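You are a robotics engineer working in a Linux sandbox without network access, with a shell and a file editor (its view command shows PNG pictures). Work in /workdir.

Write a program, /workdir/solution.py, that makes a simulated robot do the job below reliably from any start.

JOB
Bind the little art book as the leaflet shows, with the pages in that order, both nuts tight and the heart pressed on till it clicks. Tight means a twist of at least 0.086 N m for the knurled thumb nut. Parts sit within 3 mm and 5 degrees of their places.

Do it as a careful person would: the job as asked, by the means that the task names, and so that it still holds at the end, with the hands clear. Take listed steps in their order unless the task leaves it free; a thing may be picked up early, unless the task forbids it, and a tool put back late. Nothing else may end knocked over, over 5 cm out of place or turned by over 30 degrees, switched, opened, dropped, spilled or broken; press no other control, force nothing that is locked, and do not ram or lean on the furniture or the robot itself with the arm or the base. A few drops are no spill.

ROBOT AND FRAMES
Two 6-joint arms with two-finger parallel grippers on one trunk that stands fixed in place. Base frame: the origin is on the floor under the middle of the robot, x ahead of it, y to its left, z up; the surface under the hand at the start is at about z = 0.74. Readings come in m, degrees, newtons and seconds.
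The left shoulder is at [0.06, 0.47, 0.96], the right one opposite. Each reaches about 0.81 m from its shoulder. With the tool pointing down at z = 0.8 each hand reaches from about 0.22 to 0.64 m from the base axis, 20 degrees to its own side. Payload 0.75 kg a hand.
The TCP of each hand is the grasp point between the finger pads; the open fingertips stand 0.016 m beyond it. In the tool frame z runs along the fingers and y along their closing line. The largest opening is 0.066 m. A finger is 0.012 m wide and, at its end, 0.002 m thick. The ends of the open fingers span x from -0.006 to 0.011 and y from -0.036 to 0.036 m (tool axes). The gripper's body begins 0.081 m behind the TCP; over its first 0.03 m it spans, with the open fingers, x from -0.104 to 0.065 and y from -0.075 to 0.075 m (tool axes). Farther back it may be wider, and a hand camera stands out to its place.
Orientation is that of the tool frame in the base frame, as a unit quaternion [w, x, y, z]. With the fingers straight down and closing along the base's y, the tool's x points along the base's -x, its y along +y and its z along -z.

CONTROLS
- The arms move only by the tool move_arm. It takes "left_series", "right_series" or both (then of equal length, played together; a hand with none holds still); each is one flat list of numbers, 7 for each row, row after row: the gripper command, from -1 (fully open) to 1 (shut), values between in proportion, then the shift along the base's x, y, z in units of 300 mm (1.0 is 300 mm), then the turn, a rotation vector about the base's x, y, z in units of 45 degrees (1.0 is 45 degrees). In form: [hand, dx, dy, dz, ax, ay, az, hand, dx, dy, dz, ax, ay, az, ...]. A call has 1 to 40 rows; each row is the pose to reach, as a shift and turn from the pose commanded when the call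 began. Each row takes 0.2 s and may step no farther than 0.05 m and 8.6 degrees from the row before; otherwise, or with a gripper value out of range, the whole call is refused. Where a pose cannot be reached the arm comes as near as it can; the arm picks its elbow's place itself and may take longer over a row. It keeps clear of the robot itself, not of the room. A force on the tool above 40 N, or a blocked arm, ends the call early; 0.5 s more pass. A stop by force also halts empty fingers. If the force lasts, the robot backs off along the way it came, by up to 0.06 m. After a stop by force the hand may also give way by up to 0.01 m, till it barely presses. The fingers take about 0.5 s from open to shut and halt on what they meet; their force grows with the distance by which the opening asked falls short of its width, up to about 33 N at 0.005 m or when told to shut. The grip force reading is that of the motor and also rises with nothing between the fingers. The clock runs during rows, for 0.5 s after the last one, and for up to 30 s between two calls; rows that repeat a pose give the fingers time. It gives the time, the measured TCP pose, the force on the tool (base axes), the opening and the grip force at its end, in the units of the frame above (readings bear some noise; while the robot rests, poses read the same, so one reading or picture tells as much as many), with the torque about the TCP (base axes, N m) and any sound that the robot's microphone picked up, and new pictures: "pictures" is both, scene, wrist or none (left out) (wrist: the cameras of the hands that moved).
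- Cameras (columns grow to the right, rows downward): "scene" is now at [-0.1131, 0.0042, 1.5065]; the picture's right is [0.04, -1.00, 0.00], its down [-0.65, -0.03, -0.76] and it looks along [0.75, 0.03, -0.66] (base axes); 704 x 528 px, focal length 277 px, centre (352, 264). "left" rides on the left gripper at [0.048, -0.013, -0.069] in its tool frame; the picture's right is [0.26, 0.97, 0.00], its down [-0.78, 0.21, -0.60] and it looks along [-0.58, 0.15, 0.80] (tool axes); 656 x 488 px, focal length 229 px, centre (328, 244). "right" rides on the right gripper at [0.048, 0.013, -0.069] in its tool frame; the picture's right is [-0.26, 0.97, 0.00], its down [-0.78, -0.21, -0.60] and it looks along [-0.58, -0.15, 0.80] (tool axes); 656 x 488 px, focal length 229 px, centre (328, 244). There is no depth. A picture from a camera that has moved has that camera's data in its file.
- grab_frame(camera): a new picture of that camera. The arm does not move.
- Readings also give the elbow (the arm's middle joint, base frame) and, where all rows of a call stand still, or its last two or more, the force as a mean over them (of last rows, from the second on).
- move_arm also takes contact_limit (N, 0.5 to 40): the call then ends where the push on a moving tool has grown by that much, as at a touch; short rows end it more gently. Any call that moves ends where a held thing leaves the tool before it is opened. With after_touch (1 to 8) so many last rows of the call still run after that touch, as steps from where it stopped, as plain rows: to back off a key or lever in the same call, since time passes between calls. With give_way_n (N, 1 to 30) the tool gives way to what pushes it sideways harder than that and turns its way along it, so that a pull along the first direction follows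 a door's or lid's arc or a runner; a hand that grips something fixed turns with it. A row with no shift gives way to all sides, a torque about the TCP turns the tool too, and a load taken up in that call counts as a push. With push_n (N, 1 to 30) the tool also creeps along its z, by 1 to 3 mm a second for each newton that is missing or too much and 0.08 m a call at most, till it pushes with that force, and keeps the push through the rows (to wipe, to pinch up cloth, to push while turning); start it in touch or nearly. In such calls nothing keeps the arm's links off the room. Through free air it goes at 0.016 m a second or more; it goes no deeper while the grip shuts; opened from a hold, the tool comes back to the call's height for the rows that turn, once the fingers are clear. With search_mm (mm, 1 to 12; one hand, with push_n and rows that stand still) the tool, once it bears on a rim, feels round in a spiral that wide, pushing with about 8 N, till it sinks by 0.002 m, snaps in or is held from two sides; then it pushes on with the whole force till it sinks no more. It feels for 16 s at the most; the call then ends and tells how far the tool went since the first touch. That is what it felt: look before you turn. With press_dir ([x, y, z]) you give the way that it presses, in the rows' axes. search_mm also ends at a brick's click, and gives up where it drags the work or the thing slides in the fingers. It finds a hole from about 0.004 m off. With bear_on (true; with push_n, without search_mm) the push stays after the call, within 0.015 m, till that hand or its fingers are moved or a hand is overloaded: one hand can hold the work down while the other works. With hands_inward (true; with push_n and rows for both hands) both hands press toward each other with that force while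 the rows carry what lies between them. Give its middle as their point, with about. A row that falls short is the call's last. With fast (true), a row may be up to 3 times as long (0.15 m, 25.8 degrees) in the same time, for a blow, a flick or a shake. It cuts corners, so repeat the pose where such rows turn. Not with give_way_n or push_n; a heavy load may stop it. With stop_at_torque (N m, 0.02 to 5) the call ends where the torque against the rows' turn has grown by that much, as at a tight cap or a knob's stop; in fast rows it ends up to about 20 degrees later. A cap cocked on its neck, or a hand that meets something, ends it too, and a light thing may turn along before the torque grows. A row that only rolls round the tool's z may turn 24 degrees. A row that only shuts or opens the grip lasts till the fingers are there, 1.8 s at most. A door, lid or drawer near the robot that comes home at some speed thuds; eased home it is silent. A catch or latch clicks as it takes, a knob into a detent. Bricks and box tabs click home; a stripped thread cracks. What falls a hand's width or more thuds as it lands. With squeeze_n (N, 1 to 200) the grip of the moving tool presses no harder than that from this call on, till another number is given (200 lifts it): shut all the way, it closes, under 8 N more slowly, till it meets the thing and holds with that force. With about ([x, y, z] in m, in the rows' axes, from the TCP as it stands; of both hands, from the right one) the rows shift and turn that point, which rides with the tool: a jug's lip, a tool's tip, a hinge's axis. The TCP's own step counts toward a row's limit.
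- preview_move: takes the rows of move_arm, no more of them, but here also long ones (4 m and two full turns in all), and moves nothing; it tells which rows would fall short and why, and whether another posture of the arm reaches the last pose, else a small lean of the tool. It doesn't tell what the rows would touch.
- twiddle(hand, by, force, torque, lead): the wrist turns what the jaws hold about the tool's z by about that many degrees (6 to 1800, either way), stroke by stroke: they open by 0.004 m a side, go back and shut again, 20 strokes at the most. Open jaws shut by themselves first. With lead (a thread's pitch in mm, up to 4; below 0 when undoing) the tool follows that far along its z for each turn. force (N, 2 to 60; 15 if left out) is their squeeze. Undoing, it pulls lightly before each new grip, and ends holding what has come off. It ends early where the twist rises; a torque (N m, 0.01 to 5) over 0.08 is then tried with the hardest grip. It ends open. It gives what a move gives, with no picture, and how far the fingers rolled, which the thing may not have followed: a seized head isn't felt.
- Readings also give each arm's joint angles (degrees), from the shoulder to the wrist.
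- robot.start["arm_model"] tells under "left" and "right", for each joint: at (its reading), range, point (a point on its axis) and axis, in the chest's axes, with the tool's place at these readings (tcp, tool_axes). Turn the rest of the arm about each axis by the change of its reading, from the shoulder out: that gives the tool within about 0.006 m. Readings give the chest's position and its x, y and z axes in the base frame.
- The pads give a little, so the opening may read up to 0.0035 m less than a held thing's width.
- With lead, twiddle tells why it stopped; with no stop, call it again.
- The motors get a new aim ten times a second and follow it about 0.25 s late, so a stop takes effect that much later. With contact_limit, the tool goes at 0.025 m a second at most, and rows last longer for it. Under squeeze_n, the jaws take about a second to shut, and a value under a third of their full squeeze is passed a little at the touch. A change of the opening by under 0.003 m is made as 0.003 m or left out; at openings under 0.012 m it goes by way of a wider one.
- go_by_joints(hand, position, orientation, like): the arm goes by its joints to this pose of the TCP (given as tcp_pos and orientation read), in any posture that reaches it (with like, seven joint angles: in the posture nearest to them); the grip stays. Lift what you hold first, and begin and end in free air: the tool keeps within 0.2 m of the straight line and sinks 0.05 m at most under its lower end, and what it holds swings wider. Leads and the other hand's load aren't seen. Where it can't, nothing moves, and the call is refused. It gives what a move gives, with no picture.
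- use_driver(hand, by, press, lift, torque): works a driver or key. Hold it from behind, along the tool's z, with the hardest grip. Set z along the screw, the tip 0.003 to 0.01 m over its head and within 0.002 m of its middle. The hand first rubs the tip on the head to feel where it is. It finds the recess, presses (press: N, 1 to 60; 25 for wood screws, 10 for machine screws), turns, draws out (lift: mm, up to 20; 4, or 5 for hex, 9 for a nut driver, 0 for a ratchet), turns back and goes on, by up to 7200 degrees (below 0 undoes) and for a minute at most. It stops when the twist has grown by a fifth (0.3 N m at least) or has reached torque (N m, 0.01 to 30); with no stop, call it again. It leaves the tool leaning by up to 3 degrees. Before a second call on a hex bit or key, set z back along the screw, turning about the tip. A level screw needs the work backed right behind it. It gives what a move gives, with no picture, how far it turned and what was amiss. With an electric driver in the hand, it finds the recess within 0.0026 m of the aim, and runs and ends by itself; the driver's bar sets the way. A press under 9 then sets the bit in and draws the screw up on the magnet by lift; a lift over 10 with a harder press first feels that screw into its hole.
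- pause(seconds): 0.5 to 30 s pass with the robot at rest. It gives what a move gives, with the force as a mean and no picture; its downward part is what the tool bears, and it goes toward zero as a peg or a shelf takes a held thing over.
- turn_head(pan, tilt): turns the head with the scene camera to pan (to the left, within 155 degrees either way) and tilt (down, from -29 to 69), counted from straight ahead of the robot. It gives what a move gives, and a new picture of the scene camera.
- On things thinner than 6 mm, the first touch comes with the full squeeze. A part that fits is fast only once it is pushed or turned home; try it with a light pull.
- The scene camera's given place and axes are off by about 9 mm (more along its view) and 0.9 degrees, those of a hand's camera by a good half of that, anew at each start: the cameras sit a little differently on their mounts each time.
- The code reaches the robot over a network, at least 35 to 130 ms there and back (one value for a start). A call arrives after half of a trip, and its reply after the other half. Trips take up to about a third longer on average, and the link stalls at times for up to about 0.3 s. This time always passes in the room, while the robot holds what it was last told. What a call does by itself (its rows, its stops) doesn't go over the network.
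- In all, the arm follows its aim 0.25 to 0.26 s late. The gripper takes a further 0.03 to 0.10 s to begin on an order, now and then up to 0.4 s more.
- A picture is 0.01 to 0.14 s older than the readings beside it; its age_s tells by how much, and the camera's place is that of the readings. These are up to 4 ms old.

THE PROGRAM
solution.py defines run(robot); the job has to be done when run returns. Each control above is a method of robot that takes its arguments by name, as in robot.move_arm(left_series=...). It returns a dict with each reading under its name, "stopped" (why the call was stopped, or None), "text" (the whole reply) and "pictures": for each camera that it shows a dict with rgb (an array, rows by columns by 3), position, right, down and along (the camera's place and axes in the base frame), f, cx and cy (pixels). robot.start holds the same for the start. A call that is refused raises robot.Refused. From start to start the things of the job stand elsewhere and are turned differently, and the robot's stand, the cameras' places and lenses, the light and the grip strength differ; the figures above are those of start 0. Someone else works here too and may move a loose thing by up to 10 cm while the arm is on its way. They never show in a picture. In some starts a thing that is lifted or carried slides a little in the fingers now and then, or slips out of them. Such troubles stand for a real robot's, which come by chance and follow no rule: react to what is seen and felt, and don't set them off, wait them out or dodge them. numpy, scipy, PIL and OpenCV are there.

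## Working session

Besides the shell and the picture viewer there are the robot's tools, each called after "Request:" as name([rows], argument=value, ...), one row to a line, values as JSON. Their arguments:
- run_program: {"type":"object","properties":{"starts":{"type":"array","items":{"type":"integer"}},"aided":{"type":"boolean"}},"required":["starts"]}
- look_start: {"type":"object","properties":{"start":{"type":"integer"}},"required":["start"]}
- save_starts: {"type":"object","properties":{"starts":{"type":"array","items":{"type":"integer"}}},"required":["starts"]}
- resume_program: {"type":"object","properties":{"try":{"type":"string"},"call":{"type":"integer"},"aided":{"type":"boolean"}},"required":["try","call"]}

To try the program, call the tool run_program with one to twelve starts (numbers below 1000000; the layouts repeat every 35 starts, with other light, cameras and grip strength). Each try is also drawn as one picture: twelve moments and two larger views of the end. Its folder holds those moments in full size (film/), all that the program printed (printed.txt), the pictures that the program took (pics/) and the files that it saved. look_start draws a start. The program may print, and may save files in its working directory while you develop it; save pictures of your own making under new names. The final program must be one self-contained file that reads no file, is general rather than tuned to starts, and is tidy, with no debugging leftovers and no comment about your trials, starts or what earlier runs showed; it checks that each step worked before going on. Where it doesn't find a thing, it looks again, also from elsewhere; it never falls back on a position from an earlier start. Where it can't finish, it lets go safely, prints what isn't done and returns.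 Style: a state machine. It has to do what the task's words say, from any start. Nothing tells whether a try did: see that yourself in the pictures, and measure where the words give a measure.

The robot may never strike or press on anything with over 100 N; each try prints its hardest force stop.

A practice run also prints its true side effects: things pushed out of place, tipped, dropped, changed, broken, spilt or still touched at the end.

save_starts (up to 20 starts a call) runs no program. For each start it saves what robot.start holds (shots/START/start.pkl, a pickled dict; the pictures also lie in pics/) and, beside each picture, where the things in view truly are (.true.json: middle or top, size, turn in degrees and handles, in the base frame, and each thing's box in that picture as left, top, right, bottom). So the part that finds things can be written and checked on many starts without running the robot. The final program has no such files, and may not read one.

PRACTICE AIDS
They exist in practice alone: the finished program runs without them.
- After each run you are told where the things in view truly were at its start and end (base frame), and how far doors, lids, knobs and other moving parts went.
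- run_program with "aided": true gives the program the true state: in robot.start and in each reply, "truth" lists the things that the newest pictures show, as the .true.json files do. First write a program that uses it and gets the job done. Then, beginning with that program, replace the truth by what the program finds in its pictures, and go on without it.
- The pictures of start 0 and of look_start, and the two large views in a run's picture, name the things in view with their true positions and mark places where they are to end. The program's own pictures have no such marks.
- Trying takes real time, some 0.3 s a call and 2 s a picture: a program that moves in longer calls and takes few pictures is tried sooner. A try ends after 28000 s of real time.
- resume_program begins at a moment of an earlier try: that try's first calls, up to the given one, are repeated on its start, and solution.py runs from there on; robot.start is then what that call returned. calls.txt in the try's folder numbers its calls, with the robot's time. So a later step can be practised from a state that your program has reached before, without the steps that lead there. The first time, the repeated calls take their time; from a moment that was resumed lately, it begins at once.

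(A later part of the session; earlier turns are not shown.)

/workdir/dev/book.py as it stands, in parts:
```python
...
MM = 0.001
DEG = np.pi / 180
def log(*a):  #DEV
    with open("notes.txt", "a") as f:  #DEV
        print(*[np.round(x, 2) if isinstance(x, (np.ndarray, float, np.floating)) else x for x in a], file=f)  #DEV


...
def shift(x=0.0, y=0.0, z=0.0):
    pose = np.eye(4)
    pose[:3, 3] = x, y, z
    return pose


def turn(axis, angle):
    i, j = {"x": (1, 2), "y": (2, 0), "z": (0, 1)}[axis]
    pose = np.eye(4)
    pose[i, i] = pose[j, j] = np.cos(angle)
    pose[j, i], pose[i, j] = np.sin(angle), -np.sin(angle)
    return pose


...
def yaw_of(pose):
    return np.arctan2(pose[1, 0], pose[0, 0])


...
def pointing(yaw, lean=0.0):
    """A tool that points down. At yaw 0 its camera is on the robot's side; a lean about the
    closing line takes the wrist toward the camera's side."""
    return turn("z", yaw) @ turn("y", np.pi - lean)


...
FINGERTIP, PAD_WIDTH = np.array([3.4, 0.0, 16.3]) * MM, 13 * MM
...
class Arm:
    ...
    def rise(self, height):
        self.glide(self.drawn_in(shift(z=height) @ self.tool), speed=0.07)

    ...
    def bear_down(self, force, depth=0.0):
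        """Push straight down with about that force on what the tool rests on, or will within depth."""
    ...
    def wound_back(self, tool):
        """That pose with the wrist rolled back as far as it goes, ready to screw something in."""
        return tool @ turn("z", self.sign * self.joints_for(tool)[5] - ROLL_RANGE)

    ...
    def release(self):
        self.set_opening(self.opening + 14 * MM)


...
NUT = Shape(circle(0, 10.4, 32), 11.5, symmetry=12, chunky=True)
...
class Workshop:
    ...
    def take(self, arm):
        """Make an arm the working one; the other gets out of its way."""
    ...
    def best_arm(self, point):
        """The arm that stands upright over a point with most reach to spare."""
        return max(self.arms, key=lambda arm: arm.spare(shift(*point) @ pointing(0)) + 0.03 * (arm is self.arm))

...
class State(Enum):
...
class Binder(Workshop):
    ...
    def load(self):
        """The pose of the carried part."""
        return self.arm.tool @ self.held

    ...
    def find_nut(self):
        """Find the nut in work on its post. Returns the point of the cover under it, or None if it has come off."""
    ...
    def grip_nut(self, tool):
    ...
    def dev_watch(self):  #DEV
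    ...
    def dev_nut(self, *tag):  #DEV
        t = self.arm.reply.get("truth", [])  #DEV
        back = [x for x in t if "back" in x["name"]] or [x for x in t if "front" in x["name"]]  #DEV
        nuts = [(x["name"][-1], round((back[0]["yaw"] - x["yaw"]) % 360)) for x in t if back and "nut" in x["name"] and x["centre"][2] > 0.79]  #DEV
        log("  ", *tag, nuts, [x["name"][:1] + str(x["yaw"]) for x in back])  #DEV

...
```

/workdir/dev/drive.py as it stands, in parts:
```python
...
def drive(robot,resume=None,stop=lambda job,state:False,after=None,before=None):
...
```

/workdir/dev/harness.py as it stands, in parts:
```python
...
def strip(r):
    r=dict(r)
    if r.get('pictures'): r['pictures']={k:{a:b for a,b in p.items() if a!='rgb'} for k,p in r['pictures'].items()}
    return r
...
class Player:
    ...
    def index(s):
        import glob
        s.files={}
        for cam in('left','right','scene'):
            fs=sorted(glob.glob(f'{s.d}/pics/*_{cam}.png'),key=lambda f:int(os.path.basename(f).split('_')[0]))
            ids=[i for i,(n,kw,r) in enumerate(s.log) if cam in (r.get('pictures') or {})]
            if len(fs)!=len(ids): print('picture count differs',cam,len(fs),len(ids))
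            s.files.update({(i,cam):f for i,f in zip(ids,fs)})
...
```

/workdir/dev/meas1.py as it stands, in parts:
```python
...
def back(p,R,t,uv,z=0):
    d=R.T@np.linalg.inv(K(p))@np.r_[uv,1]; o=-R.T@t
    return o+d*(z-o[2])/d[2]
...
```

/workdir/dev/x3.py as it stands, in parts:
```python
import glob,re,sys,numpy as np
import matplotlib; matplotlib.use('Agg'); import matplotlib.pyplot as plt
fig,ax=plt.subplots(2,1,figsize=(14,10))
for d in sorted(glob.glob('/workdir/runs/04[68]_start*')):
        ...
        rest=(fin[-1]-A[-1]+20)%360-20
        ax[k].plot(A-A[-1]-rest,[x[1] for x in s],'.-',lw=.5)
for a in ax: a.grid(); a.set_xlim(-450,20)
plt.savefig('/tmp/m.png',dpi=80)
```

View /tmp/m.png

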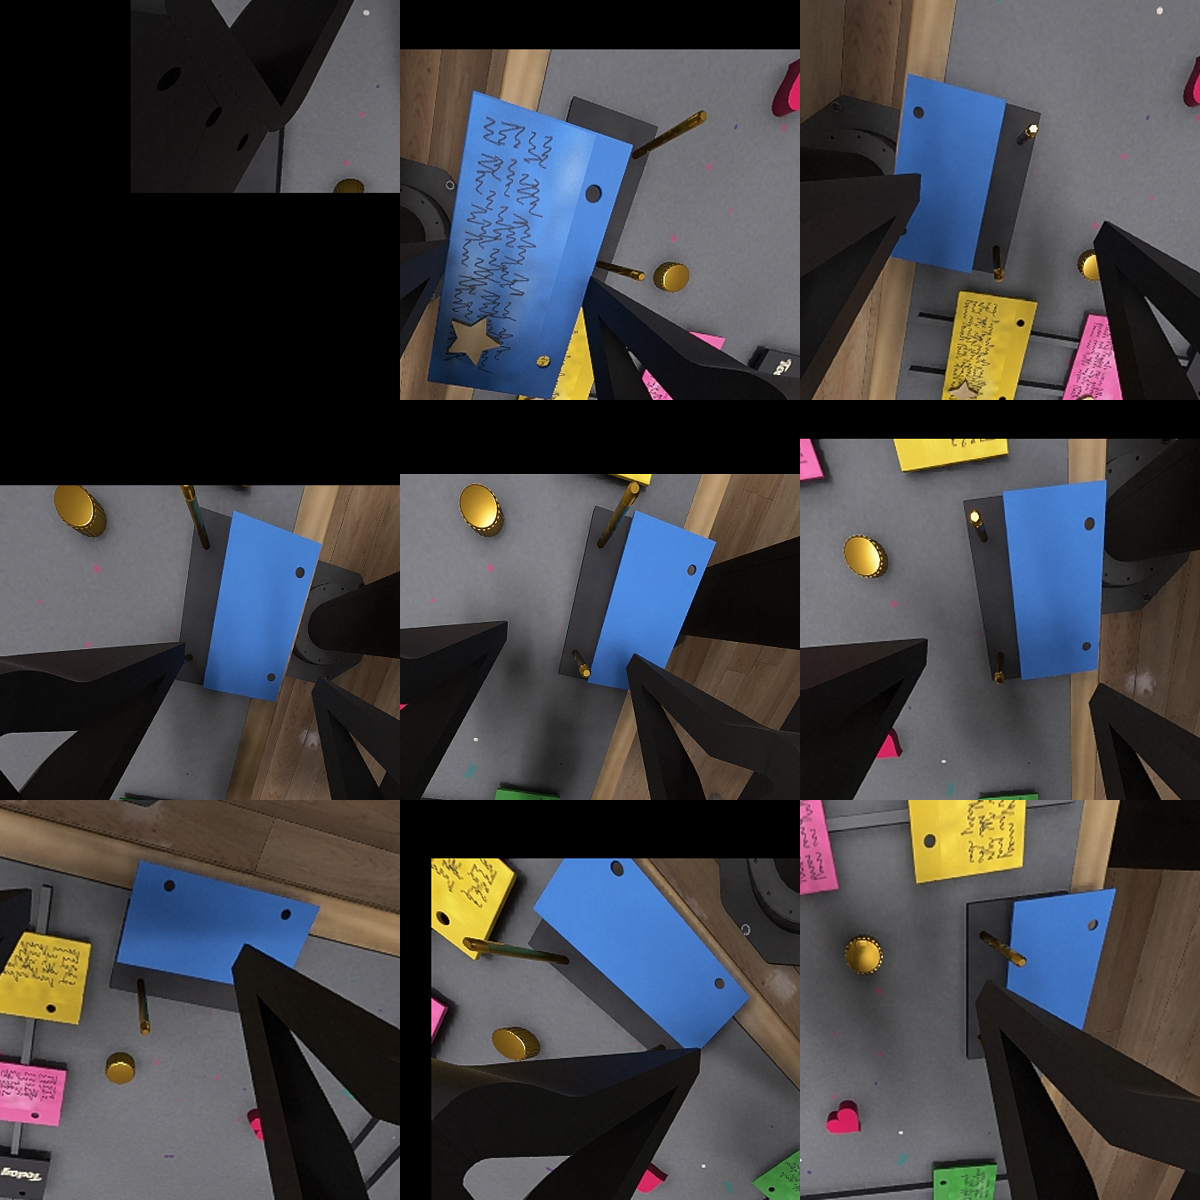

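```bash
cd /workdir; cat > dev/x4.py <<'E'
import pickle,sys,glob,numpy as np
for d in sys.argv[1:]:
    L=pickle.load(open(f'/workdir/runs/{d}/rec.pkl','rb'))
    last=None; print(d); shown=False
    for i,(n,kw,r) in enumerate(L):
        t=r.get('truth',[]); nuts=[x for x in t if 'nut' in x['name']]
        if nuts and not shown: print(nuts[0]); shown=True
        z=tuple(x['centre'][2] for x in nuts if x['centre'][2]>.79)
        if z and z!=last and max(z)<.82 and len(z)>=len(last or ()): print(i,z,end='; '); last=z
    print()
E
python3 dev/x4.py 048_start42 048_start35 048_start38 048_start47 | cut -c1-1800
```

```text
048_start42
{'name': 'knurled thumb nut', 'centre': [0.488, 0.363, 0.752], 'size': [0.021, 0.021, 0.012], 'yaw': -153.0, 'tilt': 0, 'foot_top_z': [0.746, 0.758]}
993 (0.806,); 1046 (0.805,); 1050 (0.806,); 1077 (0.805,); 1220 (0.811,); 1232 (0.81,); 1252 (0.809,); 1272 (0.808,); 1274 (0.809,); 1292 (0.808,); 1314 (0.807,); 1348 (0.807, 0.805); 1380 (0.806, 0.805); 1397 (0.807, 0.805); 1422 (0.806, 0.805); 1434 (0.807, 0.805); 1457 (0.806, 0.805); 1469 (0.807, 0.805); 1492 (0.806, 0.805); 1499 (0.807, 0.805); 1522 (0.806, 0.805); 1534 (0.807, 0.805); 1558 (0.806, 0.805); 1570 (0.807, 0.805); 1593 (0.806, 0.805); 1605 (0.807, 0.805); 1628 (0.806, 0.805); 1635 (0.807, 0.805); 1658 (0.806, 0.805); 1670 (0.807, 0.805); 1694 (0.806, 0.805); 1706 (0.807, 0.805); 1730 (0.806, 0.805); 1741 (0.807, 0.805); 1764 (0.806, 0.805); 1776 (0.807, 0.805); 1810 (0.806, 0.805); 1814 (0.807, 0.805); 
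048_start35
{'name': 'knurled thumb nut', 'centre': [0.476, 0.176, 0.806], 'size': [0.021, 0.021, 0.012], 'yaw': -167.0, 'tilt': 0, 'foot_top_z': [0.8, 0.812]}
1339 (0.806,); 1425 (0.805,); 1426 (0.806,); 1473 (0.817,); 1474 (0.813,); 1478 (0.818,); 1479 (0.815,); 1483 (0.818,); 1484 (0.815,); 1485 (0.814,); 1486 (0.813,); 1493 (0.819,); 1494 (0.815,); 1497 (0.819,); 1498 (0.817,); 1503 (0.819,); 1504 (0.816,); 1505 (0.814,); 1506 (0.813,); 1509 (0.816,); 1513 (0.819,); 1514 (0.816,); 1517 (0.819,); 1518 (0.818,); 1519 (0.815,); 1523 (0.817,); 1524 (0.816,); 1525 (0.815,); 1526 (0.814,); 1527 (0.812,); 1528 (0.811,); 1540 (0.806, 0.811); 1551 (0.806, 0.81); 1571 (0.806, 0.809); 1592 (0.806, 0.808); 1594 (0.806, 0.809); 1612 (0.806, 0.808); 1632 (0.806, 0.807); 1685 (0.806, 0.806); 1776 (0.805, 0.806); 1777 (0.806, 0.806); 1846 (0.805, 0.806); 1848 (0.806, 0.806); 1850 (0.805, 0.806); 1852 (0.806, 0.806); 1917 (0.805, 0.806); 1919 (0.806, 0.806); 1921 (0.805, 0.806); 1922 (0.806, 0.806); 
048_start38
{'name': 'knurled thumb nut', 'centre': [0.346, 0.069, 0.806], 'size': [0.021, 0.021, 0.012], 'yaw': -52.0, 'tilt': 0, 'foot_top_z': [0.8, 0.812]}
998 (0.806,); 1315 (0.806, 0.807); 1338 (0.806, 0.806); 1512 (0.805, 0.806); 1513 (0.806, 0.806); 
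048_start47
{'name': 'knurled thumb nut', 'centre': [0.284, 0.068, 0.752], 'size': [0.021, 0.021, 0.012], 'yaw': 97.0, 'tilt': 0, 'foot_top_z': [0.746, 0.758]}
1016 (0.806,); 1266 (0.818, 0.806); 1267 (0.816, 0.806); 1268 (0.814, 0.806); 1269 (0.813, 0.806); 1276 (0.818, 0.806); 1277 (0.816, 0.806); 1278 (0.814, 0.806); 1279 (0.813, 0.806); 1280 (0.811, 0.806); 1302 (0.81, 0.806); 1322 (0.809, 0.806); 1343 (0.808, 0.806); 1344 (0.809, 0.806); 1363 (0.808, 0.806); 1383 (0.807, 0.806); 1438 (0.806, 0.806); 1456 (0.807, 0.806); 1480 (0.806, 0.806); 
```

```bash
cd /workdir; python3 - <<'E'
import re
s=open('dev/x3.py').read()
s=s.replace("import matplotlib; matplotlib.use('Agg'); import matplotlib.pyplot as plt\nfig,ax=plt.subplots(2,1,figsize=(14,10))","D=[[],[]]")
s=s.replace("ax[k].plot(A-A[-1]-rest,[x[1] for x in s],'.-',lw=.5)","D[k]+=list(zip(A-A[-1]-rest,[x[1] for x in s],range(len(s))))")
s=s[:s.index('for a in ax')]+'''
for k in 0,1:
    X=np.array(D[k]); print('nut',k)
    for a in range(-420,0,30):
        m=(X[:,0]>=a)&(X[:,0]<a+30-3*(a==-30))
        if m.any(): print(a,m.sum(),np.percentile(X[m,1],[10,50,90]).round(2),X[m,2].mean().round(1))
'''
open('dev/x3.py','w').write(s)
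E
python3 dev/x3.py
```

```text
nut 0
-420 9 [0.08 0.1  0.14] 11.3
-390 10 [0.09 0.11 0.14] 10.8
-360 13 [0.08 0.11 0.16] 11.2
-330 12 [0.08 0.12 0.19] 13.0
-300 24 [0.07 0.11 0.17] 7.1
-270 30 [0.07 0.12 0.18] 3.7
-240 32 [0.08 0.12 0.2 ] 4.4
-210 34 [0.07 0.12 0.21] 5.7
-180 36 [0.1  0.12 0.19] 7.3
-150 34 [0.1  0.14 0.23] 9.8
-120 28 [0.09 0.13 0.23] 11.8
-90 25 [0.09 0.12 0.2 ] 13.9
-60 28 [0.1  0.12 0.2 ] 16.2
-30 20 [0.09 0.14 0.25] 18.3
nut 1
-300 1 [0.1 0.1 0.1] 0.0
-270 3 [0.08 0.09 0.12] 1.0
-240 6 [0.09 0.11 0.12] 1.8
-210 27 [0.03 0.12 0.15] 1.3
-180 36 [0.04 0.1  0.15] 2.8
-150 40 [0.06 0.1  0.14] 4.8
-120 40 [0.07 0.11 0.17] 6.2
-90 41 [0.08 0.11 0.17] 8.2
-60 43 [0.08 0.14 0.21] 10.2
-30 35 [0.07 0.15 0.2 ] 12.5
```

```bash
cd /workdir; ls -d runs/04[1-57]_*; for d in runs/04[1-57]_*; do echo "== $d base $(cat $d/base)"; cat $d/solution.py | tail -n +3 | head -40; done 2>&1 | cut -c1-220 | head -230
```

```text
runs/041_start9
runs/042_start9
runs/043_start9
runs/044_start9
runs/045_start10
runs/047_start10
== runs/041_start9 base 930
def T(job,tag):
    t=job.arm.reply.get('truth',[]); fr=[x for x in t if 'front' in x['name']]; bk=[x for x in t if 'back' in x['name']]
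    log(tag,'tw',job.arm.twist,'op',job.arm.opening*1000,'nuts',[round((x['yaw']-fr[0]['yaw'])%360) for x in t if 'nut' in x['name'] and abs(x['centre'][2]-.806)<.01] if fr else None,'cover',[x['yaw'] for x in fr+bk],job
def watch(job):
    job.robot.turn_head(pan=150,tilt=0); job.robot.grab_frame(camera=[a.side for a in job.arms if a is not job.arm][0])
    for yaw,lean,h in ((0,-10,.11),(0,10,.11),(90,0,.11),(-90,0,.11),(40,0,.1),(-40,0,.1)):
        job.look_at(job.front.middle,yaw*DEG,lean*DEG,h)
        t=job.robot.grab_frame(camera=job.arm.side)['truth']
        log('watch',[x['name'][:5] for x in t])
        if len(t)<16 and any('nut' in x['name'] for x in t) and any('front' in x['name'] for x in t): return
def grip(job,foot,off=0):
    arm=job.arm; hold=holds(NUT)[0]
    tool=shift(*foot)@shift(z=FINGERTIP[2]+1.5*MM)@pointing(0)
    job.reach_round(arm.wound_back(tool)@turn('z',off*DEG),hold.opening,4*MM); T(job,'round')
    arm.squeeze(200); T(job,'squeezed'); arm.bear_down(22,1.5*MM); T(job,'borne')
def free(job):
    arm=job.arm
    arm.release(); T(job,'opened'); arm.bear_down(0); T(job,'unloaded'); arm.rise(30*MM); T(job,'risen')
def exp(job):
    arm=job.take(job.best_arm(job.part.middle)); log('turned',job.turned[job.part]/DEG)
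    foot=job.find_nut(); watch(job); grip(job,foot)
    tw=[0]
    while arm.roll_left>15*DEG and sum(tw[-2:])<.48:
        arm.bear_down(22); arm.roll(15*DEG,5*DEG); tw.append(arm.twist); T(job,'firm')
    free(job)
    for k in range(2): arm.note(job.robot.pause(seconds=10)); T(job,'pause')
    foot=job.find_nut(); watch(job); grip(job,foot,100)
    for k in range(14): arm.play([arm.aim@turn('z',-2*DEG)]); T(job,'back')
    for k in range(26): arm.play([arm.aim@turn('z',2*DEG)]); T(job,'on')
    free(job)
    job.touch(apply(job.front.pose,[0,-.015,0])); T(job,'touch')
    for f in (12,24,30): arm.bear_down(f); T(job,'press')
    arm.bear_down(0); arm.rise(30*MM); T(job,'up')
    for k in range(2): arm.note(job.robot.pause(seconds=10)); T(job,'pause')
def run(robot): drive(robot,resume=('040_start9',930,'TIGHTEN'),stop=lambda j,s:True,after=exp)
== runs/042_start9 base 930
def T(job,tag):
    t=job.arm.reply.get('truth',[]); fr=[x for x in t if 'front' in x['name']]; bk=[x for x in t if 'back' in x['name']]
    log(tag,'tw',job.arm.twist,'op',job.arm.opening*1000,'nuts',[round((x['yaw']-fr[0]['yaw'])%360) for x in t if 'nut' in x['name'] and abs(x['centre'][2]-.806)<.01] if fr else None,'cover',[x['yaw'] for x in fr+bk],job
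def watch(job):
    job.robot.turn_head(pan=150,tilt=0); job.robot.grab_frame(camera=[a.side for a in job.arms if a is not job.arm][0])
    for yaw,lean,h in ((0,-10,.11),(0,10,.11),(90,0,.11),(-90,0,.11),(40,0,.1),(-40,0,.1)):
        job.look_at(job.front.middle,yaw*DEG,lean*DEG,h)
        t=job.robot.grab_frame(camera=job.arm.side)['truth']
        log('watch',[x['name'][:5] for x in t])
        if len(t)<16 and any('nut' in x['name'] for x in t) and any('front' in x['name'] for x in t): return
def grip(job,foot,off=0):
    arm=job.arm; hold=holds(NUT)[0]
    tool=shift(*foot)@shift(z=FINGERTIP[2]+1.5*MM)@pointing(0)
    job.reach_round(arm.wound_back(tool)@turn('z',off*DEG),hold.opening,4*MM); T(job,'round')
    arm.squeeze(200); T(job,'squeezed'); arm.bear_down(22,1.5*MM); T(job,'borne')
def free(job):
    arm=job.arm
    arm.release(); T(job,'opened'); arm.bear_down(0); T(job,'unloaded'); arm.rise(30*MM); T(job,'risen')
def exp(job):
    arm=job.take(job.best_arm(job.part.middle)); log('turned',job.turned[job.part]/DEG)
    foot=job.find_nut(); watch(job); grip(job,foot)
    while arm.roll_left>15*DEG:
        arm.bear_down(22); arm.roll(min(arm.roll_left,30*DEG),5*DEG); T(job,'firm')
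    for k in range(6): arm.play([arm.aim@turn('z',2*DEG)]); T(job,'more')
    for rep in range(2):
        for tag,sg in ('back',-1),('on',1):
            for k in range(60+3*(sg>0)):
                if k%6==0: arm.bear_down(22 if rep==0 else 14)
                arm.play([arm.aim@turn('z',sg*5*DEG)]); T(job,tag+str(rep))
    free(job)
def run(robot): drive(robot,resume=('040_start9',930,'TIGHTEN'),stop=lambda j,s:True,after=exp)
== runs/043_start9 base 930
def T(job,tag):
    t=job.arm.reply.get('truth',[]); fr=[x for x in t if 'front' in x['name']]; bk=[x for x in t if 'back' in x['name']]
    log(tag,'tw',job.arm.twist,'op',job.arm.opening*1000,'nuts',[round((x['yaw']-fr[0]['yaw'])%360) for x in t if 'nut' in x['name'] and abs(x['centre'][2]-.806)<.01] if fr else None,'cover',[x['yaw'] for x in fr+bk],job
def watch(job):
    job.robot.turn_head(pan=150,tilt=0); job.robot.grab_frame(camera=[a.side for a in job.arms if a is not job.arm][0])
    for yaw,lean,h in ((0,-10,.11),(0,10,.11),(90,0,.11),(-90,0,.11),(40,0,.1),(-40,0,.1)):
        job.look_at(job.front.middle,yaw*DEG,lean*DEG,h)
        t=job.robot.grab_frame(camera=job.arm.side)['truth']
        log('watch',[x['name'][:5] for x in t])
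        if len(t)<16 and any('nut' in x['name'] for x in t) and any('front' in x['name'] for x in t): return
def grip(job,foot,off=0,F=14):
    arm=job.arm; hold=holds(NUT)[0]
    tool=shift(*foot)@shift(z=FINGERTIP[2]+5.5*MM)@pointing(0)
    job.reach_round(arm.wound_back(tool)@turn('z',off*DEG),hold.opening,4*MM); T(job,'round')
    arm.squeeze(200); T(job,'squeezed'); arm.bear_down(F); T(job,'borne')
def free(job):
    arm=job.arm
    arm.release(); T(job,'opened'); arm.bear_down(0); T(job,'unloaded'); arm.rise(30*MM); T(job,'risen')
def exp(job):
    arm=job.take(job.best_arm(job.part.middle)); log('turned',job.turned[job.part]/DEG)
    foot=job.find_nut(); watch(job); grip(job,foot)
    k=0
    while arm.roll_left>-8*DEG:
        if k%3==0: arm.bear_down(14)
        k+=1; arm.play([arm.aim@turn('z',5*DEG)]); T(job,'on0')
    free(job)
    for F in 10,14,18:
        foot=job.find_nut(); watch(job); grip(job,foot,100,F)
        for k in range(8): arm.play([arm.aim@turn('z',3*DEG)]); T(job,'more%d'%F)
        free(job)
    foot=job.find_nut(); watch(job); grip(job,foot,310)
    for k in range(60):
        if k%3==0: arm.bear_down(14)
        arm.play([arm.aim@turn('z',-(5 if k>6 else 2)*DEG)]); T(job,'back')
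    free(job)
def run(robot): drive(robot,resume=('040_start9',930,'TIGHTEN'),stop=lambda j,s:True,after=exp)
== runs/044_start9 base 930
def T(job,tag):
    t=job.arm.reply.get('truth',[]); fr=[x for x in t if 'front' in x['name']]; bk=[x for x in t if 'back' in x['name']]
    log(tag,'tw',job.arm.twist,'op',job.arm.opening*1000,'nuts',[round((x['yaw']-fr[0]['yaw'])%360) for x in t if 'nut' in x['name'] and abs(x['centre'][2]-.806)<.01] if fr else None,'cover',[x['yaw'] for x in fr+bk],job
def watch(job):
    job.robot.turn_head(pan=150,tilt=0); job.robot.grab_frame(camera=[a.side for a in job.arms if a is not job.arm][0])
    for yaw,lean,h in ((0,-10,.11),(0,10,.11),(90,0,.11),(-90,0,.11),(40,0,.1),(-40,0,.1)):
        job.look_at(job.front.middle,yaw*DEG,lean*DEG,h)
        t=job.robot.grab_frame(camera=job.arm.side)['truth']
        log('watch',[x['name'][:5] for x in t])
        if len(t)<16 and any('nut' in x['name'] for x in t) and any('front' in x['name'] for x in t): return
def grip(job,foot,off=0,F=22):
    arm=job.arm; hold=holds(NUT)[0]
    tool=shift(*foot)@shift(z=FINGERTIP[2]+1.5*MM)@pointing(0)
    job.reach_round(arm.wound_back(tool)@turn('z',off*DEG),hold.opening,4*MM); T(job,'round')
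    arm.squeeze(200); T(job,'squeezed'); arm.bear_down(F,1.5*MM); T(job,'borne')
def free(job):
    arm=job.arm
    arm.release(); T(job,'opened'); arm.bear_down(0); T(job,'unloaded'); arm.rise(30*MM); T(job,'risen')
def exp(job):
    arm=job.take(job.best_arm(job.part.middle)); log('turned',job.turned[job.part]/DEG)
    foot=job.find_nut(); watch(job); grip(job,foot)
    for k in range(9):
        arm.bear_down(22); arm.roll(30*DEG,5*DEG); T(job,'firm')
    free(job)
    foot=job.find_nut(); watch(job); grip(job,foot,30,26)
    arm.roll(25*DEG,5*DEG); T(job,'firm')
    for rep in range(4):
        arm.bear_down(26)
        for k in range(14+8*(rep==0)): arm.play([arm.aim@turn('z',1*DEG)]); T(job,'on%d'%rep)
        for k in range(12): arm.play([arm.aim@turn('z',-.7*DEG)]); T(job,'back%d'%rep)
    free(job)
def run(robot): drive(robot,resume=('040_start9',930,'TIGHTEN'),stop=lambda j,s:True,after=exp)
== runs/045_start10 base 977
def fix(job,state):
    job.slack=[job.slack]
def run(robot): drive(robot,resume=('040_start10',977,'TIGHTEN'),before=fix)
== runs/047_start10 base 977
def fix(job,state):
    job.slack=[job.slack]
def run(robot): drive(robot,resume=('040_start10',977,'TIGHTEN'),before=fix,stop=lambda j,s: not j.slack)
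```

```bash
cd /workdir; python3 - <<'E'
import re
for d in '041','042','043','044':
    print('\n==',d); last=None;k=0
    for l in open(f'runs/{d}_start9/notes.txt'):
        m=re.match(r'(\S+) tw (\S+) op (\S+) nuts (\S*\[.*?\]|None) cover (\[.*?\])',l.strip())
        if not m: continue
        if m[1]!=last: print('\n',m[1],end=': '); k=0
        k+=1
        if d in('042','043') and m[1][:2] in('ba','on') and k%3 and k>8: last=m[1]; continue
        print(f"{float(m[2]):.2f}@{m[4].strip('[]')}",end=' '); last=m[1]
E
```

```text
== 041

 round: 0.02@0 
 squeezed: 0.01@0 
 borne: -0.01@0 
 firm: 0.10@346 0.10@332 0.09@317 0.16@303 0.10@289 0.17@275 0.11@262 0.14@248 0.15@233 0.11@219 0.16@205 0.18@191 0.15@177 0.12@163 0.16@149 0.17@135 0.20@121 0.16@108 0.23@94 0.16@81 0.14@66 0.31@61 
 opened: 0.02@61 
 unloaded: -0.07@61 
 risen: -0.02@61 
 pause: -0.08@61 -0.00@61 
 round: 0.01@61 
 squeezed: 0.00@62 
 borne: -0.07@62 
 back: -0.06@64 -0.15@66 -0.15@67 -0.12@69 -0.07@71 -0.10@73 -0.09@76 -0.11@77 -0.12@80 -0.13@82 -0.17@82 -0.11@85 -0.13@87 -0.08@88 
 on: 0.06@87 0.10@86 0.14@84 0.06@82 0.16@80 0.14@78 0.18@76 0.15@74 0.15@72 0.25@71 0.22@70 0.24@68 0.21@66 0.22@64 0.23@62 0.28@61 0.27@61 0.27@61 0.23@61 0.29@61 0.25@61 0.29@61 0.36@61 0.34@61 0.31@61 0.33@61 
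 opened: -0.02@61 
 unloaded: -0.07@61 
 risen: -0.03@62 
 touch: -0.03@62 
 press: -0.03@62 -0.05@62 -0.04@62 
 up: 0.01@62 
 pause: -0.01@62 0.02@62 
== 042

 round: 0.03@0 
 squeezed: -0.01@0 
 borne: 0.00@0 
 firm: 0.11@331 0.12@302 0.11@273 0.13@244 0.10@215 0.15@186 0.14@157 0.14@128 0.14@99 0.15@70 0.30@61 
 more: 0.35@61 0.33@61 0.26@61 0.32@61 0.26@61 0.27@61 
 back0: -0.16@65 -0.17@70 -0.20@75 -0.13@80 -0.15@85 -0.19@90 -0.15@95 -0.15@100 -0.15@104 -0.11@119 -0.15@132 -0.23@147 -0.15@161 -0.10@176 -0.15@191 -0.11@206 -0.25@219 -0.25@234 -0.28@248 -0.28@260 -0.25@275 -0.28@288 -0.25@301 -0.21@317 -0.25@330 -0.25@344 
 on0: 0.19@341 0.18@336 0.27@331 0.25@326 0.26@321 0.24@316 0.22@312 0.23@307 0.21@302 0.24@288 0.21@275 0.19@260 0.20@248 0.17@232 0.14@218 0.11@204 0.13@190 0.15@175 0.11@161 0.25@147 0.34@141 0.28@124 0.28@123 0.30@117 0.26@112 0.27@109 0.27@108 
 back1: -0.17@110 -0.22@113 -0.28@117 -0.27@120 -0.18@121 -0.26@123 -0.21@125 -0.16@127 -0.22@130 -0.23@135 -0.24@135 -0.22@136 -0.35@136 -0.38@136 -0.39@135 -0.44@136 -0.37@136 -0.05@133 
== 043

 round: 0.02@0 
 squeezed: 0.02@0 
 borne: -0.03@0 
 on0: 0.09@356 0.04@351 0.12@346 0.12@342 0.09@337 0.12@332 0.09@328 0.06@323 0.08@318 0.10@304 0.15@290 0.15@277 0.14@264 0.18@250 0.18@237 0.20@225 0.18@213 0.16@206 0.16@201 0.13@200 0.14@200 0.21@192 0.21@184 0.19@184 0.10@183 0.08@170 0.08@156 0.10@142 0.12@128 
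 opened: 0.08@124 
 unloaded: -0.01@124 
 risen: -0.01@125 
 round: -0.01@125 
 squeezed: 0.02@125 
 borne: 0.03@125 
 more10: 0.15@124 0.15@124 0.15@124 0.18@123 0.16@123 0.25@122 0.24@122 0.15@121 
 opened: 0.03@121 
 unloaded: -0.01@121 
 risen: 0.01@121 
 round: 0.00@121 
 squeezed: 0.06@122 
 borne: 0.00@122 
 more14: 0.15@122 0.18@121 0.18@121 0.14@122 0.14@122 0.16@121 0.21@120 0.23@120 
 opened: 0.02@120 
 unloaded: -0.02@120 
 risen: -0.02@121 
 round: -0.03@121 
 squeezed: 0.01@121 
 borne: -0.06@121 
 more18: 0.08@121 0.10@121 0.14@120 0.13@120 0.15@120 0.17@121 0.15@120 0.16@119 
 opened: 0.02@119 
 unloaded: -0.00@120 
 risen: -0.03@120 
 round: 0.01@120 
 squeezed: 0.02@120 
 borne: 0.01@120 
 back: -0.15@120 -0.06@121 -0.14@121 -0.10@121 -0.11@122 -0.16@122 -0.14@123 -0.19@124 -0.17@125 -0.18@130 -0.13@132 -0.04@133 
== 044

 round: 0.02@0 
 squeezed: 0.02@1 
 borne: -0.03@1 
 firm: 0.12@331 0.12@302 0.09@273 0.13@244 0.15@216 0.20@186 0.15@157 0.18@127 0.21@99 
 opened: 0.06@100 
 unloaded: 0.02@100 
 risen: -0.03@101 
 round: 0.04@101 
 squeezed: 0.04@102 
 borne: -0.07@101 
 firm: 0.05@77 
 on0: 0.09@76 0.14@76 0.12@75 0.14@74 0.14@73 0.18@73 0.10@72 0.08@71 0.15@69 0.14@69 0.13@67 0.14@66 0.17@66 0.11@65 0.10@65 0.16@64 0.13@63 0.16@62 0.29@62 0.32@61 0.36@62 0.43@61 
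 back0: 0.07@62 -0.05@62 -0.21@62 -0.31@62 -0.24@63 -0.31@63 -0.27@63 -0.24@64 -0.25@64 -0.29@64 -0.29@65 -0.31@66 
 on1: 0.11@65 0.22@64 0.20@64 0.19@63 0.21@63 0.17@62 0.31@61 0.44@62 0.44@61 0.41@62 0.40@62 0.43@61 0.40@61 0.44@61 
 back1: 0.15@61 -0.06@61 -0.15@61 -0.25@61 -0.18@62 -0.28@62 -0.31@63 -0.28@63 -0.30@64 -0.30@64 -0.30@64 -0.33@65 
 on2: 0.18@65 0.20@64 0.20@63 0.24@63 0.30@62 0.26@61 0.45@61 0.43@61 0.44@62 0.46@62 0.42@62 0.43@61 0.51@61 0.44@61 
 back2: 0.17@61 -0.06@61 -0.14@61 -0.22@61 -0.30@61 -0.27@61 -0.30@62 -0.31@63 -0.31@63 -0.31@63 -0.29@64 -0.32@65 
 on3: 0.19@64 0.19@64 0.22@64 0.27@63 0.18@61 0.29@61 0.49@61 0.37@61 0.45@61 0.40@61 0.30@62 0.42@61 0.39@61 0.49@61 
 back3: 0.17@61 0.03@61 -0.17@61 -0.14@61 -0.22@61 -0.25@62 -0.30@62 -0.28@62 -0.28@63 -0.29@63 -0.29@64 -0.26@65 
 opened: -0.06@65 
 unloaded: 0.06@66 
 risen: -0.03@66 
```

```bash
cd /workdir; cat > dev/x4.py <<'E'
import pickle,sys,glob,numpy as np
for d in sys.argv[1:]:
    L=pickle.load(open(f'/workdir/runs/{d}/rec.pkl','rb'))
    print(d)
    for name in 'front','back':
        last=None
        for i,(n,kw,r) in enumerate(L):
            for x in r.get('truth',[]):
                if name in x['name']:
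                    z=(x['centre'][2],*x['foot_top_z'],x['size'][2],x['tilt'])
                    if z!=last and (name=='back' or .795<z[0]<.803) and i>800: print(i,z,end='; ')
                    last=z
        print('\n')
    print([x for n,kw,r in L[:80] for x in r.get('truth',[]) if 'cover' in x['name']][:2])
E
python3 dev/x4.py 048_start42 048_start35 | cut -c1-1300
```

```text
048_start42
815 (0.801, 0.796, 0.805, 0.008, 1); 833 (0.801, 0.796, 0.805, 0.008, 0); 844 (0.801, 0.796, 0.805, 0.008, 1); 846 (0.801, 0.796, 0.805, 0.008, 0); 854 (0.801, 0.797, 0.805, 0.008, 0); 855 (0.801, 0.796, 0.805, 0.008, 0); 876 (0.801, 0.796, 0.805, 0.008, 1); 877 (0.801, 0.796, 0.805, 0.008, 0); 898 (0.801, 0.797, 0.805, 0.008, 1); 900 (0.801, 0.797, 0.805, 0.008, 0); 917 (0.801, 0.797, 0.806, 0.008, 1); 918 (0.801, 0.797, 0.805, 0.008, 1); 920 (0.801, 0.797, 0.805, 0.008, 0); 937 (0.801, 0.797, 0.806, 0.008, 1); 938 (0.801, 0.797, 0.805, 0.008, 1); 940 (0.801, 0.797, 0.805, 0.008, 0); 957 (0.801, 0.797, 0.805, 0.008, 1); 960 (0.801, 0.797, 0.805, 0.008, 0); 978 (0.801, 0.797, 0.806, 0.008, 1); 979 (0.801, 0.796, 0.806, 0.008, 2); 981 (0.801, 0.796, 0.806, 0.008, 1); 1003 (0.801, 0.796, 0.807, 0.008, 2); 1004 (0.801, 0.796, 0.806, 0.008, 1); 1010 (0.801, 0.795, 0.806, 0.008, 1); 1028 (0.801, 0.795, 0.806, 0.008, 2); 1034 (0.801, 0.795, 0.807, 0.008, 2); 1049 (0.8, 0.795, 0.806, 0.008, 2); 1050 (0.801, 0.795, 0.806, 0.008, 2); 1051 (0.801, 0.795, 0.807, 0.008, 2); 1078 (0.801, 0.795, 0.806, 0.008, 2); 1080 (0.801, 0.795, 0.807, 0.008, 2); 1083 (0.801, 0.794, 0.807, 0.008, 2); 1091 (0.8, 0.794, 0.806, 0.008, 2); 1096 (0.8, 0.794, 0.807, 0.008, 2); 1115 (0.8, 0.794, 0.807, 0.008, 3);

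809 (0.777, 0.746, 0.808, 0.061, 0); 811 (0.777, 0.746, 0.808, 0.061, 1); 812 (0.777, 0.746, 0.809, 0.061, 1); 813 (0.777, 0.746, 0.808, 0.061, 0); 814 (0.779, 0.746, 0.812, 0.061, 5); 815 (0.777, 0.746, 0.807, 0.061, 0); 844 (0.777, 0.746, 0.808, 0.061, 0); 846 (0.777, 0.746, 0.807, 0.061, 0); 854 (0.777, 0.746, 0.808, 0.061, 0); 855 (0.777, 0.746, 0.807, 0.061, 0); 857 (0.777, 0.746, 0.808, 0.061, 0); 860 (0.777, 0.746, 0.807, 0.061, 0); 876 (0.777, 0.746, 0.808, 0.061, 0); 877 (0.777, 0.746, 0.807, 0.061, 0); 878 (0.777, 0.746, 0.808, 0.061, 0); 879 (0.777, 0.746, 0.807, 0.061, 0); 898 (0.777, 0.746, 0.808, 0.061, 0); 900 (0.777, 0.746, 0.807, 0.061, 0); 917 (0.777, 0.746, 0.808, 0.061, 1); 918 (0.777, 0.746, 0.808, 0.061, 0); 920 (0.777, 0.746, 0.807, 0.061, 0); 937 (0.777, 0.746, 0.808, 0.061, 1); 938 (0.777, 0.746, 0.807, 0.061, 0); 939 (0.777, 0.746, 0.808, 0.061, 0); 940 (0.777, 0.746, 0.807, 0.061, 0); 957 (0.777, 0.746, 0.808, 0.061, 0); 958 (0.777, 0.746, 0.807, 0.061, 0); 959 (0.777, 0.746, 0.808, 0.061, 0); 960 (0.777, 0.746, 0.807, 0.061, 0); 978 (0.777, 0.746, 0.808, 0.061, 1); 979 (0.777, 0.746, 0.807, 0.061, 0); 980 (0.777, 0.746, 0.808, 0.061, 0); 981 (0.777, 0.746, 0.807, 0.061, 0); 1003 (0.777, 0.746, 0.808, 0.061, 0); 1006 (0.777, 0.746, 0.807, 0.061, 0); 101

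[{'name': 'back cover', 'centre': [0.375, 0.269, 0.777], 'size': [0.11, 0.058, 0.061], 'yaw': -82.0, 'tilt': 0, 'foot_top_z': [0.746, 0.807]}, {'name': 'front cover', 'centre': [0.479, 0.072, 0.757], 'size': [0.11, 0.058, 0.008], 'yaw': -92.0, 'tilt': 0, 'foot_top_z': [0.753, 0.761]}]
048_start35
1134 (0.802, 0.796, 0.808, 0.008, 2); 1135 (0.801, 0.796, 0.806, 0.008, 1); 1136 (0.801, 0.796, 0.805, 0.008, 0); 1207 (0.801, 0.796, 0.805, 0.008, 1); 1208 (0.801, 0.796, 0.805, 0.008, 0); 1246 (0.801, 0.797, 0.805, 0.008, 0); 1247 (0.801, 0.797, 0.806, 0.008, 1); 1248 (0.801, 0.797, 0.805, 0.008, 0); 1268 (0.801, 0.797, 0.806, 0.008, 1); 1269 (0.801, 0.797, 0.805, 0.008, 0); 1286 (0.801, 0.797, 0.805, 0.008, 1); 1287 (0.801, 0.797, 0.805, 0.008, 0); 1308 (0.801, 0.797, 0.805, 0.008, 1); 1309 (0.801, 0.797, 0.805, 0.008, 0); 1328 (0.801, 0.796, 0.806, 0.008, 1); 1358 (0.801, 0.795, 0.806, 0.008, 1); 1369 (0.801, 0.795, 0.806, 0.008, 2); 1370 (0.801, 0.795, 0.806, 0.008, 1); 1371 (0.801, 0.795, 0.806, 0.008, 2); 1372 (0.801, 0.795, 0.806, 0.008, 1); 1377 (0.801, 0.795, 0.806, 0.008, 2); 1384 (0.801, 0.795, 0.807, 0.008, 2); 1394 (0.801, 0.794, 0.807, 0.008, 2); 1396 (0.801, 0.795, 0.807, 0.008, 2); 1397 (0.801, 0.794, 0.807, 0.008, 2); 1398 (0.801, 0.795, 0.807, 0.008, 2); 1431 (0.801, 0.794, 0.807, 0.008, 2); 1432 (0.801, 0.795, 0.807, 0.008, 2); 1526 (0.802, 0.795, 0.81, 0.008, 3); 1527 (0.801, 0.795, 0.807, 0.008, 2); 1681 (0.801, 0.795, 0.806, 0.008, 2); 1684 (0.8, 0.795, 0.806, 0.008, 1); 1686 (0.8, 0.795, 0.805, 0.008, 1); 1698 (0.8, 0.795, 0.805, 0.008, 2); 1704 (0.8, 0.79

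1132 (0.777, 0.746, 0.808, 0.061, 0); 1134 (0.777, 0.746, 0.807, 0.061, 0); 1172 (0.777, 0.746, 0.808, 0.061, 0); 1174 (0.777, 0.746, 0.807, 0.061, 0); 1203 (0.777, 0.746, 0.808, 0.061, 0); 1206 (0.777, 0.746, 0.807, 0.061, 0); 1207 (0.777, 0.746, 0.808, 0.061, 0); 1208 (0.777, 0.746, 0.807, 0.061, 0); 1227 (0.777, 0.746, 0.808, 0.061, 0); 1228 (0.777, 0.746, 0.807, 0.061, 0); 1245 (0.777, 0.746, 0.808, 0.061, 0); 1246 (0.777, 0.746, 0.807, 0.061, 0); 1247 (0.777, 0.746, 0.808, 0.061, 0); 1248 (0.777, 0.746, 0.807, 0.061, 0); 1268 (0.777, 0.746, 0.808, 0.061, 0); 1269 (0.777, 0.746, 0.807, 0.061, 0); 1286 (0.777, 0.746, 0.808, 0.061, 0); 1287 (0.777, 0.746, 0.807, 0.061, 0); 1288 (0.777, 0.746, 0.808, 0.061, 0); 1289 (0.777, 0.746, 0.807, 0.061, 0); 1308 (0.777, 0.746, 0.808, 0.061, 0); 1310 (0.777, 0.746, 0.807, 0.061, 0); 1329 (0.777, 0.746, 0.808, 0.061, 0); 1330 (0.777, 0.746, 0.807, 0.061, 0); 1353 (0.777, 0.746, 0.808, 0.061, 0); 1354 (0.777, 0.746, 0.807, 0.061, 0); 1365 (0.777, 0.746, 0.808, 0.061, 0); 1366 (0.777, 0.746, 0.807, 0.061, 0); 1367 (0.777, 0.746, 0.808, 0.061, 0); 1372 (0.777, 0.746, 0.807, 0.061, 0); 1373 (0.777, 0.746, 0.808, 0.061, 0); 1374 (0.777, 0.746, 0.807, 0.061, 0); 1375 (0.777, 0.746, 0.808, 0.061, 0); 1376 (0.777, 0.746, 0.807, 0.061, 0); 1377 (0.

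[{'name': 'back cover', 'centre': [0.631, 0.186, 0.777], 'size': [0.11, 0.058, 0.061], 'yaw': -95.0, 'tilt': 0, 'foot_top_z': [0.746, 0.807]}, {'name': 'front cover', 'centre': [0.636, -0.075, 0.757], 'size': [0.11, 0.058, 0.008], 'yaw': -89.0, 'tilt': 0, 'foot_top_z': [0.753, 0.761]}]
```

```bash
cd /workdir
cat > solution.py <<'E'
import sys; sys.path.insert(0,'/workdir/dev')
from drive import *
def take_nut(job,nut,z=1.5):
    job.part=nut; arm=job.take(job.best_arm(nut.middle)); foot=job.find_nut()
    tool = arm.wound_back(shift(*foot) @ shift(z=FINGERTIP[2] + z * MM) @ pointing(0))
    job.dev_watch()
    roll = (yaw_of(tool) - yaw_of(job.back.pose) - 110 * DEG) % np.pi
    job.grip_nut(tool @ turn("z", roll) @ shift(-FINGERTIP[0]))
    return arm
def turns(job,n,deg,tag):
    arm=job.arm
    for _ in range(n):
        arm.roll(deg*DEG,5*DEG); job.dev_nut(tag,round(arm.joints[5]/DEG,1),round(arm.twist,3),round(arm.opening*1000,1))
def exp(job,state):
    nuts=[p for p in job.seats if p.shape is NUT]
    for k,nut in enumerate(nuts):
        log('NUT',k)
        arm=take_nut(job,nut)
        arm.bear_down(26,1.5*MM); arm.bear_down(26)
        turns(job,2,3,'fwd')
        for rep in range(4):
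            turns(job,5,2.5,'fwd'); turns(job,12,-0.58,'back')
        turns(job,6,2.5,'fwd')
        arm.release(); job.dev_nut('released')
        arm.rise(30*MM); job.dev_nut('risen fast')
    return State.DONE
def run(robot): drive(robot,resume=('048_start42',1534),before=exp)
E
cat > dev/x5.py <<'E'
import re,sys
out=[];last=None
for l in open(f'/workdir/runs/{sys.argv[1]}/notes.txt'):
    s=l.strip()
    if s.startswith(('home','book','nut ')): continue
    w=s.split()
    ang='/'.join(re.findall(r"'t', (\d+)",s))
    if w[0] in('fwd','back'):
        if w[0]!=last: print(); print(w[0],w[1],end=': ')
        print(f"{float(w[2]):.2f}@{ang}",end=' ')
    else:
        if last in('fwd','back'): print()
        print(re.sub(r"\[\('t'.*",'',s),ang)
    last=w[0]
E
```

```text
(no output)
```

Request:
resume_program(try="048_start42", call=1534, aided=true)

```text
start 42: the program ran to its end; ended at 2494 s after 205 calls; force stops 0; side effects: none; picture: runs/050_start42/film.png
truly, at the start (base frame, m): back cover middle [0.375, 0.269, 0.777], turned -82.0 degrees; painted page middle [0.388, 0.425, 0.756], turned -90.0 degrees; spacer strip middle [0.237, -0.066, 0.755], turned -92.0 degrees; painted page middle [0.292, 0.572, 0.756], turned -94.0 degrees; spacer strip middle [0.283, -0.068, 0.755], turned -92.0 degrees; painted page middle [0.379, 0.075, 0.756], turned -90.0 degrees; spacer strip middle [0.329, -0.069, 0.755], turned -92.0 degrees; painted page middle [0.492, 0.567, 0.756], turned -94.0 degrees; spacer strip middle [0.375, -0.07, 0.755], turned -92.0 degrees; painted page middle [0.279, 0.078, 0.756], turned -90.0 degrees; spacer strip middle [0.421, -0.071, 0.755], turned -92.0 degrees; painted page middle [0.288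, 0.428, 0.756], turned -94.0 degrees; spacer strip middle [0.467, -0.072, 0.755], turned -92.0 degrees; painted page middle [0.392, 0.57, 0.756], turned -90.0 degrees; spacer strip middle [0.513, -0.074, 0.755], turned -92.0 degrees; front cover middle [0.479, 0.072, 0.757], turned -92.0 degrees
truly, at the end (base frame, m): back cover middle [0.366, 0.29, 0.777], turned -86.0 degrees; painted page middle [0.366, 0.29, 0.755], turned -86.0 degrees; painted page middle [0.366, 0.29, 0.762], turned -86.0 degrees; painted page middle [0.366, 0.29, 0.768], turned -86.0 degrees; painted page middle [0.366, 0.29, 0.774], turned -86.0 degrees; painted page middle [0.366, 0.29, 0.781], turned -86.0 degrees; painted page middle [0.366, 0.29, 0.787], turned -85.0 degrees; painted page middle [0.366, 0.291, 0.794], turned -85.0 degrees; front cover middle [0.367, 0.291, 0.801], turned -86.0 degrees; knurled thumb nut middle [0.389, 0.256, 0.807], turned -77.0 degrees; knurled thumb nut middle [0.384, 0.328, 0.805], turned -93.0 degrees; resin heart middle [0.351, 0.164, 0.751], turned 43.0 degrees; binding board middle [0.383, 0.25, 0.746], turned -92.0 degrees; art book leaflet middle [0.729, 0.153, 0.873], turned -92.0 degrees
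```

```bash
cd /workdir; python3 dev/x5.py 050_start42
```

```text
NUT 0 
gripped  349/4

fwd 46.2: 0.19@349/7 0.21@349/10 0.34@349/11 0.33@350/11 0.32@350/11 0.32@350/11 0.34@349/10 
back 30.9: 0.17@349/10 0.08@349/10 -0.05@349/10 -0.03@350/10 -0.08@350/9 -0.01@350/9 -0.04@349/8 -0.05@349/8 -0.11@349/7 -0.06@349/7 -0.07@349/6 -0.09@349/5 
fwd 35.5: 0.17@349/7 0.19@349/9 0.28@349/10 0.34@349/10 0.31@349/10 
back 25.4: 0.19@349/10 0.10@349/10 -0.04@349/10 0.04@349/10 -0.05@349/10 -0.02@349/9 -0.07@349/8 -0.04@349/8 -0.05@349/7 -0.08@349/7 -0.06@349/7 -0.08@349/6 
fwd 30.0: 0.16@349/7 0.22@349/10 0.36@349/10 0.32@349/10 0.30@349/10 
back 20.0: 0.20@349/10 0.10@349/10 -0.02@349/10 -0.05@349/9 -0.10@349/9 -0.02@349/8 -0.03@349/8 -0.10@349/7 -0.13@350/8 -0.11@350/7 -0.12@349/7 -0.09@349/6 
fwd 23.6: 0.20@349/8 0.23@349/10 0.34@349/11 0.28@350/11 0.24@350/11 
back 13.8: 0.16@350/11 0.07@350/11 -0.05@350/10 -0.07@350/10 -0.06@349/9 -0.06@349/8 -0.10@349/8 -0.10@349/7 -0.10@349/7 -0.08@349/6 -0.09@349/6 -0.07@349/5 
fwd 18.4: 0.21@349/6 0.20@349/6 0.22@349/7 0.26@349/9 0.31@349/10 0.34@349/10 
released  349/10
risen fast  349/7
NUT 1 
gripped  349/7

fwd 56.8: 0.12@352/7 0.35@352/7 0.39@352/7 0.34@351/7 0.30@351/7 0.31@351/7 0.30@352/7 
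back 41.6: 0.14@352/7 -0.01@351/7 -0.03@351/7 0.00@351/7 -0.04@350/7 -0.04@349/7 -0.07@349/7 -0.11@348/7 -0.09@347/7 -0.03@347/7 -0.03@347/7 -0.06@346/7 
fwd 45.5: 0.15@347/7 0.21@349/7 0.30@351/7 0.29@351/7 0.30@352/7 
back 36.2: 0.14@352/7 0.05@352/7 0.00@351/7 -0.04@351/7 -0.02@350/7 -0.04@350/7 -0.02@349/7 -0.04@349/7 -0.03@348/7 -0.05@347/7 -0.11@347/7 -0.13@346/7 
fwd 39.7: 0.15@348/7 0.21@350/7 0.35@351/7 0.30@352/7 0.38@352/7 
back 30.5: 0.12@352/7 0.04@352/7 -0.00@352/7 -0.09@351/7 -0.07@350/7 -0.08@350/7 -0.10@349/7 -0.05@348/7 -0.04@348/7 -0.05@348/7 -0.14@347/7 -0.11@346/7 
fwd 34.7: 0.18@348/7 0.20@350/7 0.32@352/7 0.36@352/7 0.33@352/7 
back 24.8: 0.12@352/7 0.06@352/7 -0.06@352/7 -0.08@351/7 -0.07@350/7 -0.03@350/7 -0.07@349/7 -0.07@348/7 -0.05@348/7 -0.07@347/7 -0.10@347/7 -0.12@347/7 
fwd 28.7: 0.12@348/7 0.25@350/7 0.33@352/7 0.33@352/7 0.36@351/6 0.39@351/7 
released  351/6
risen fast  351/7
```

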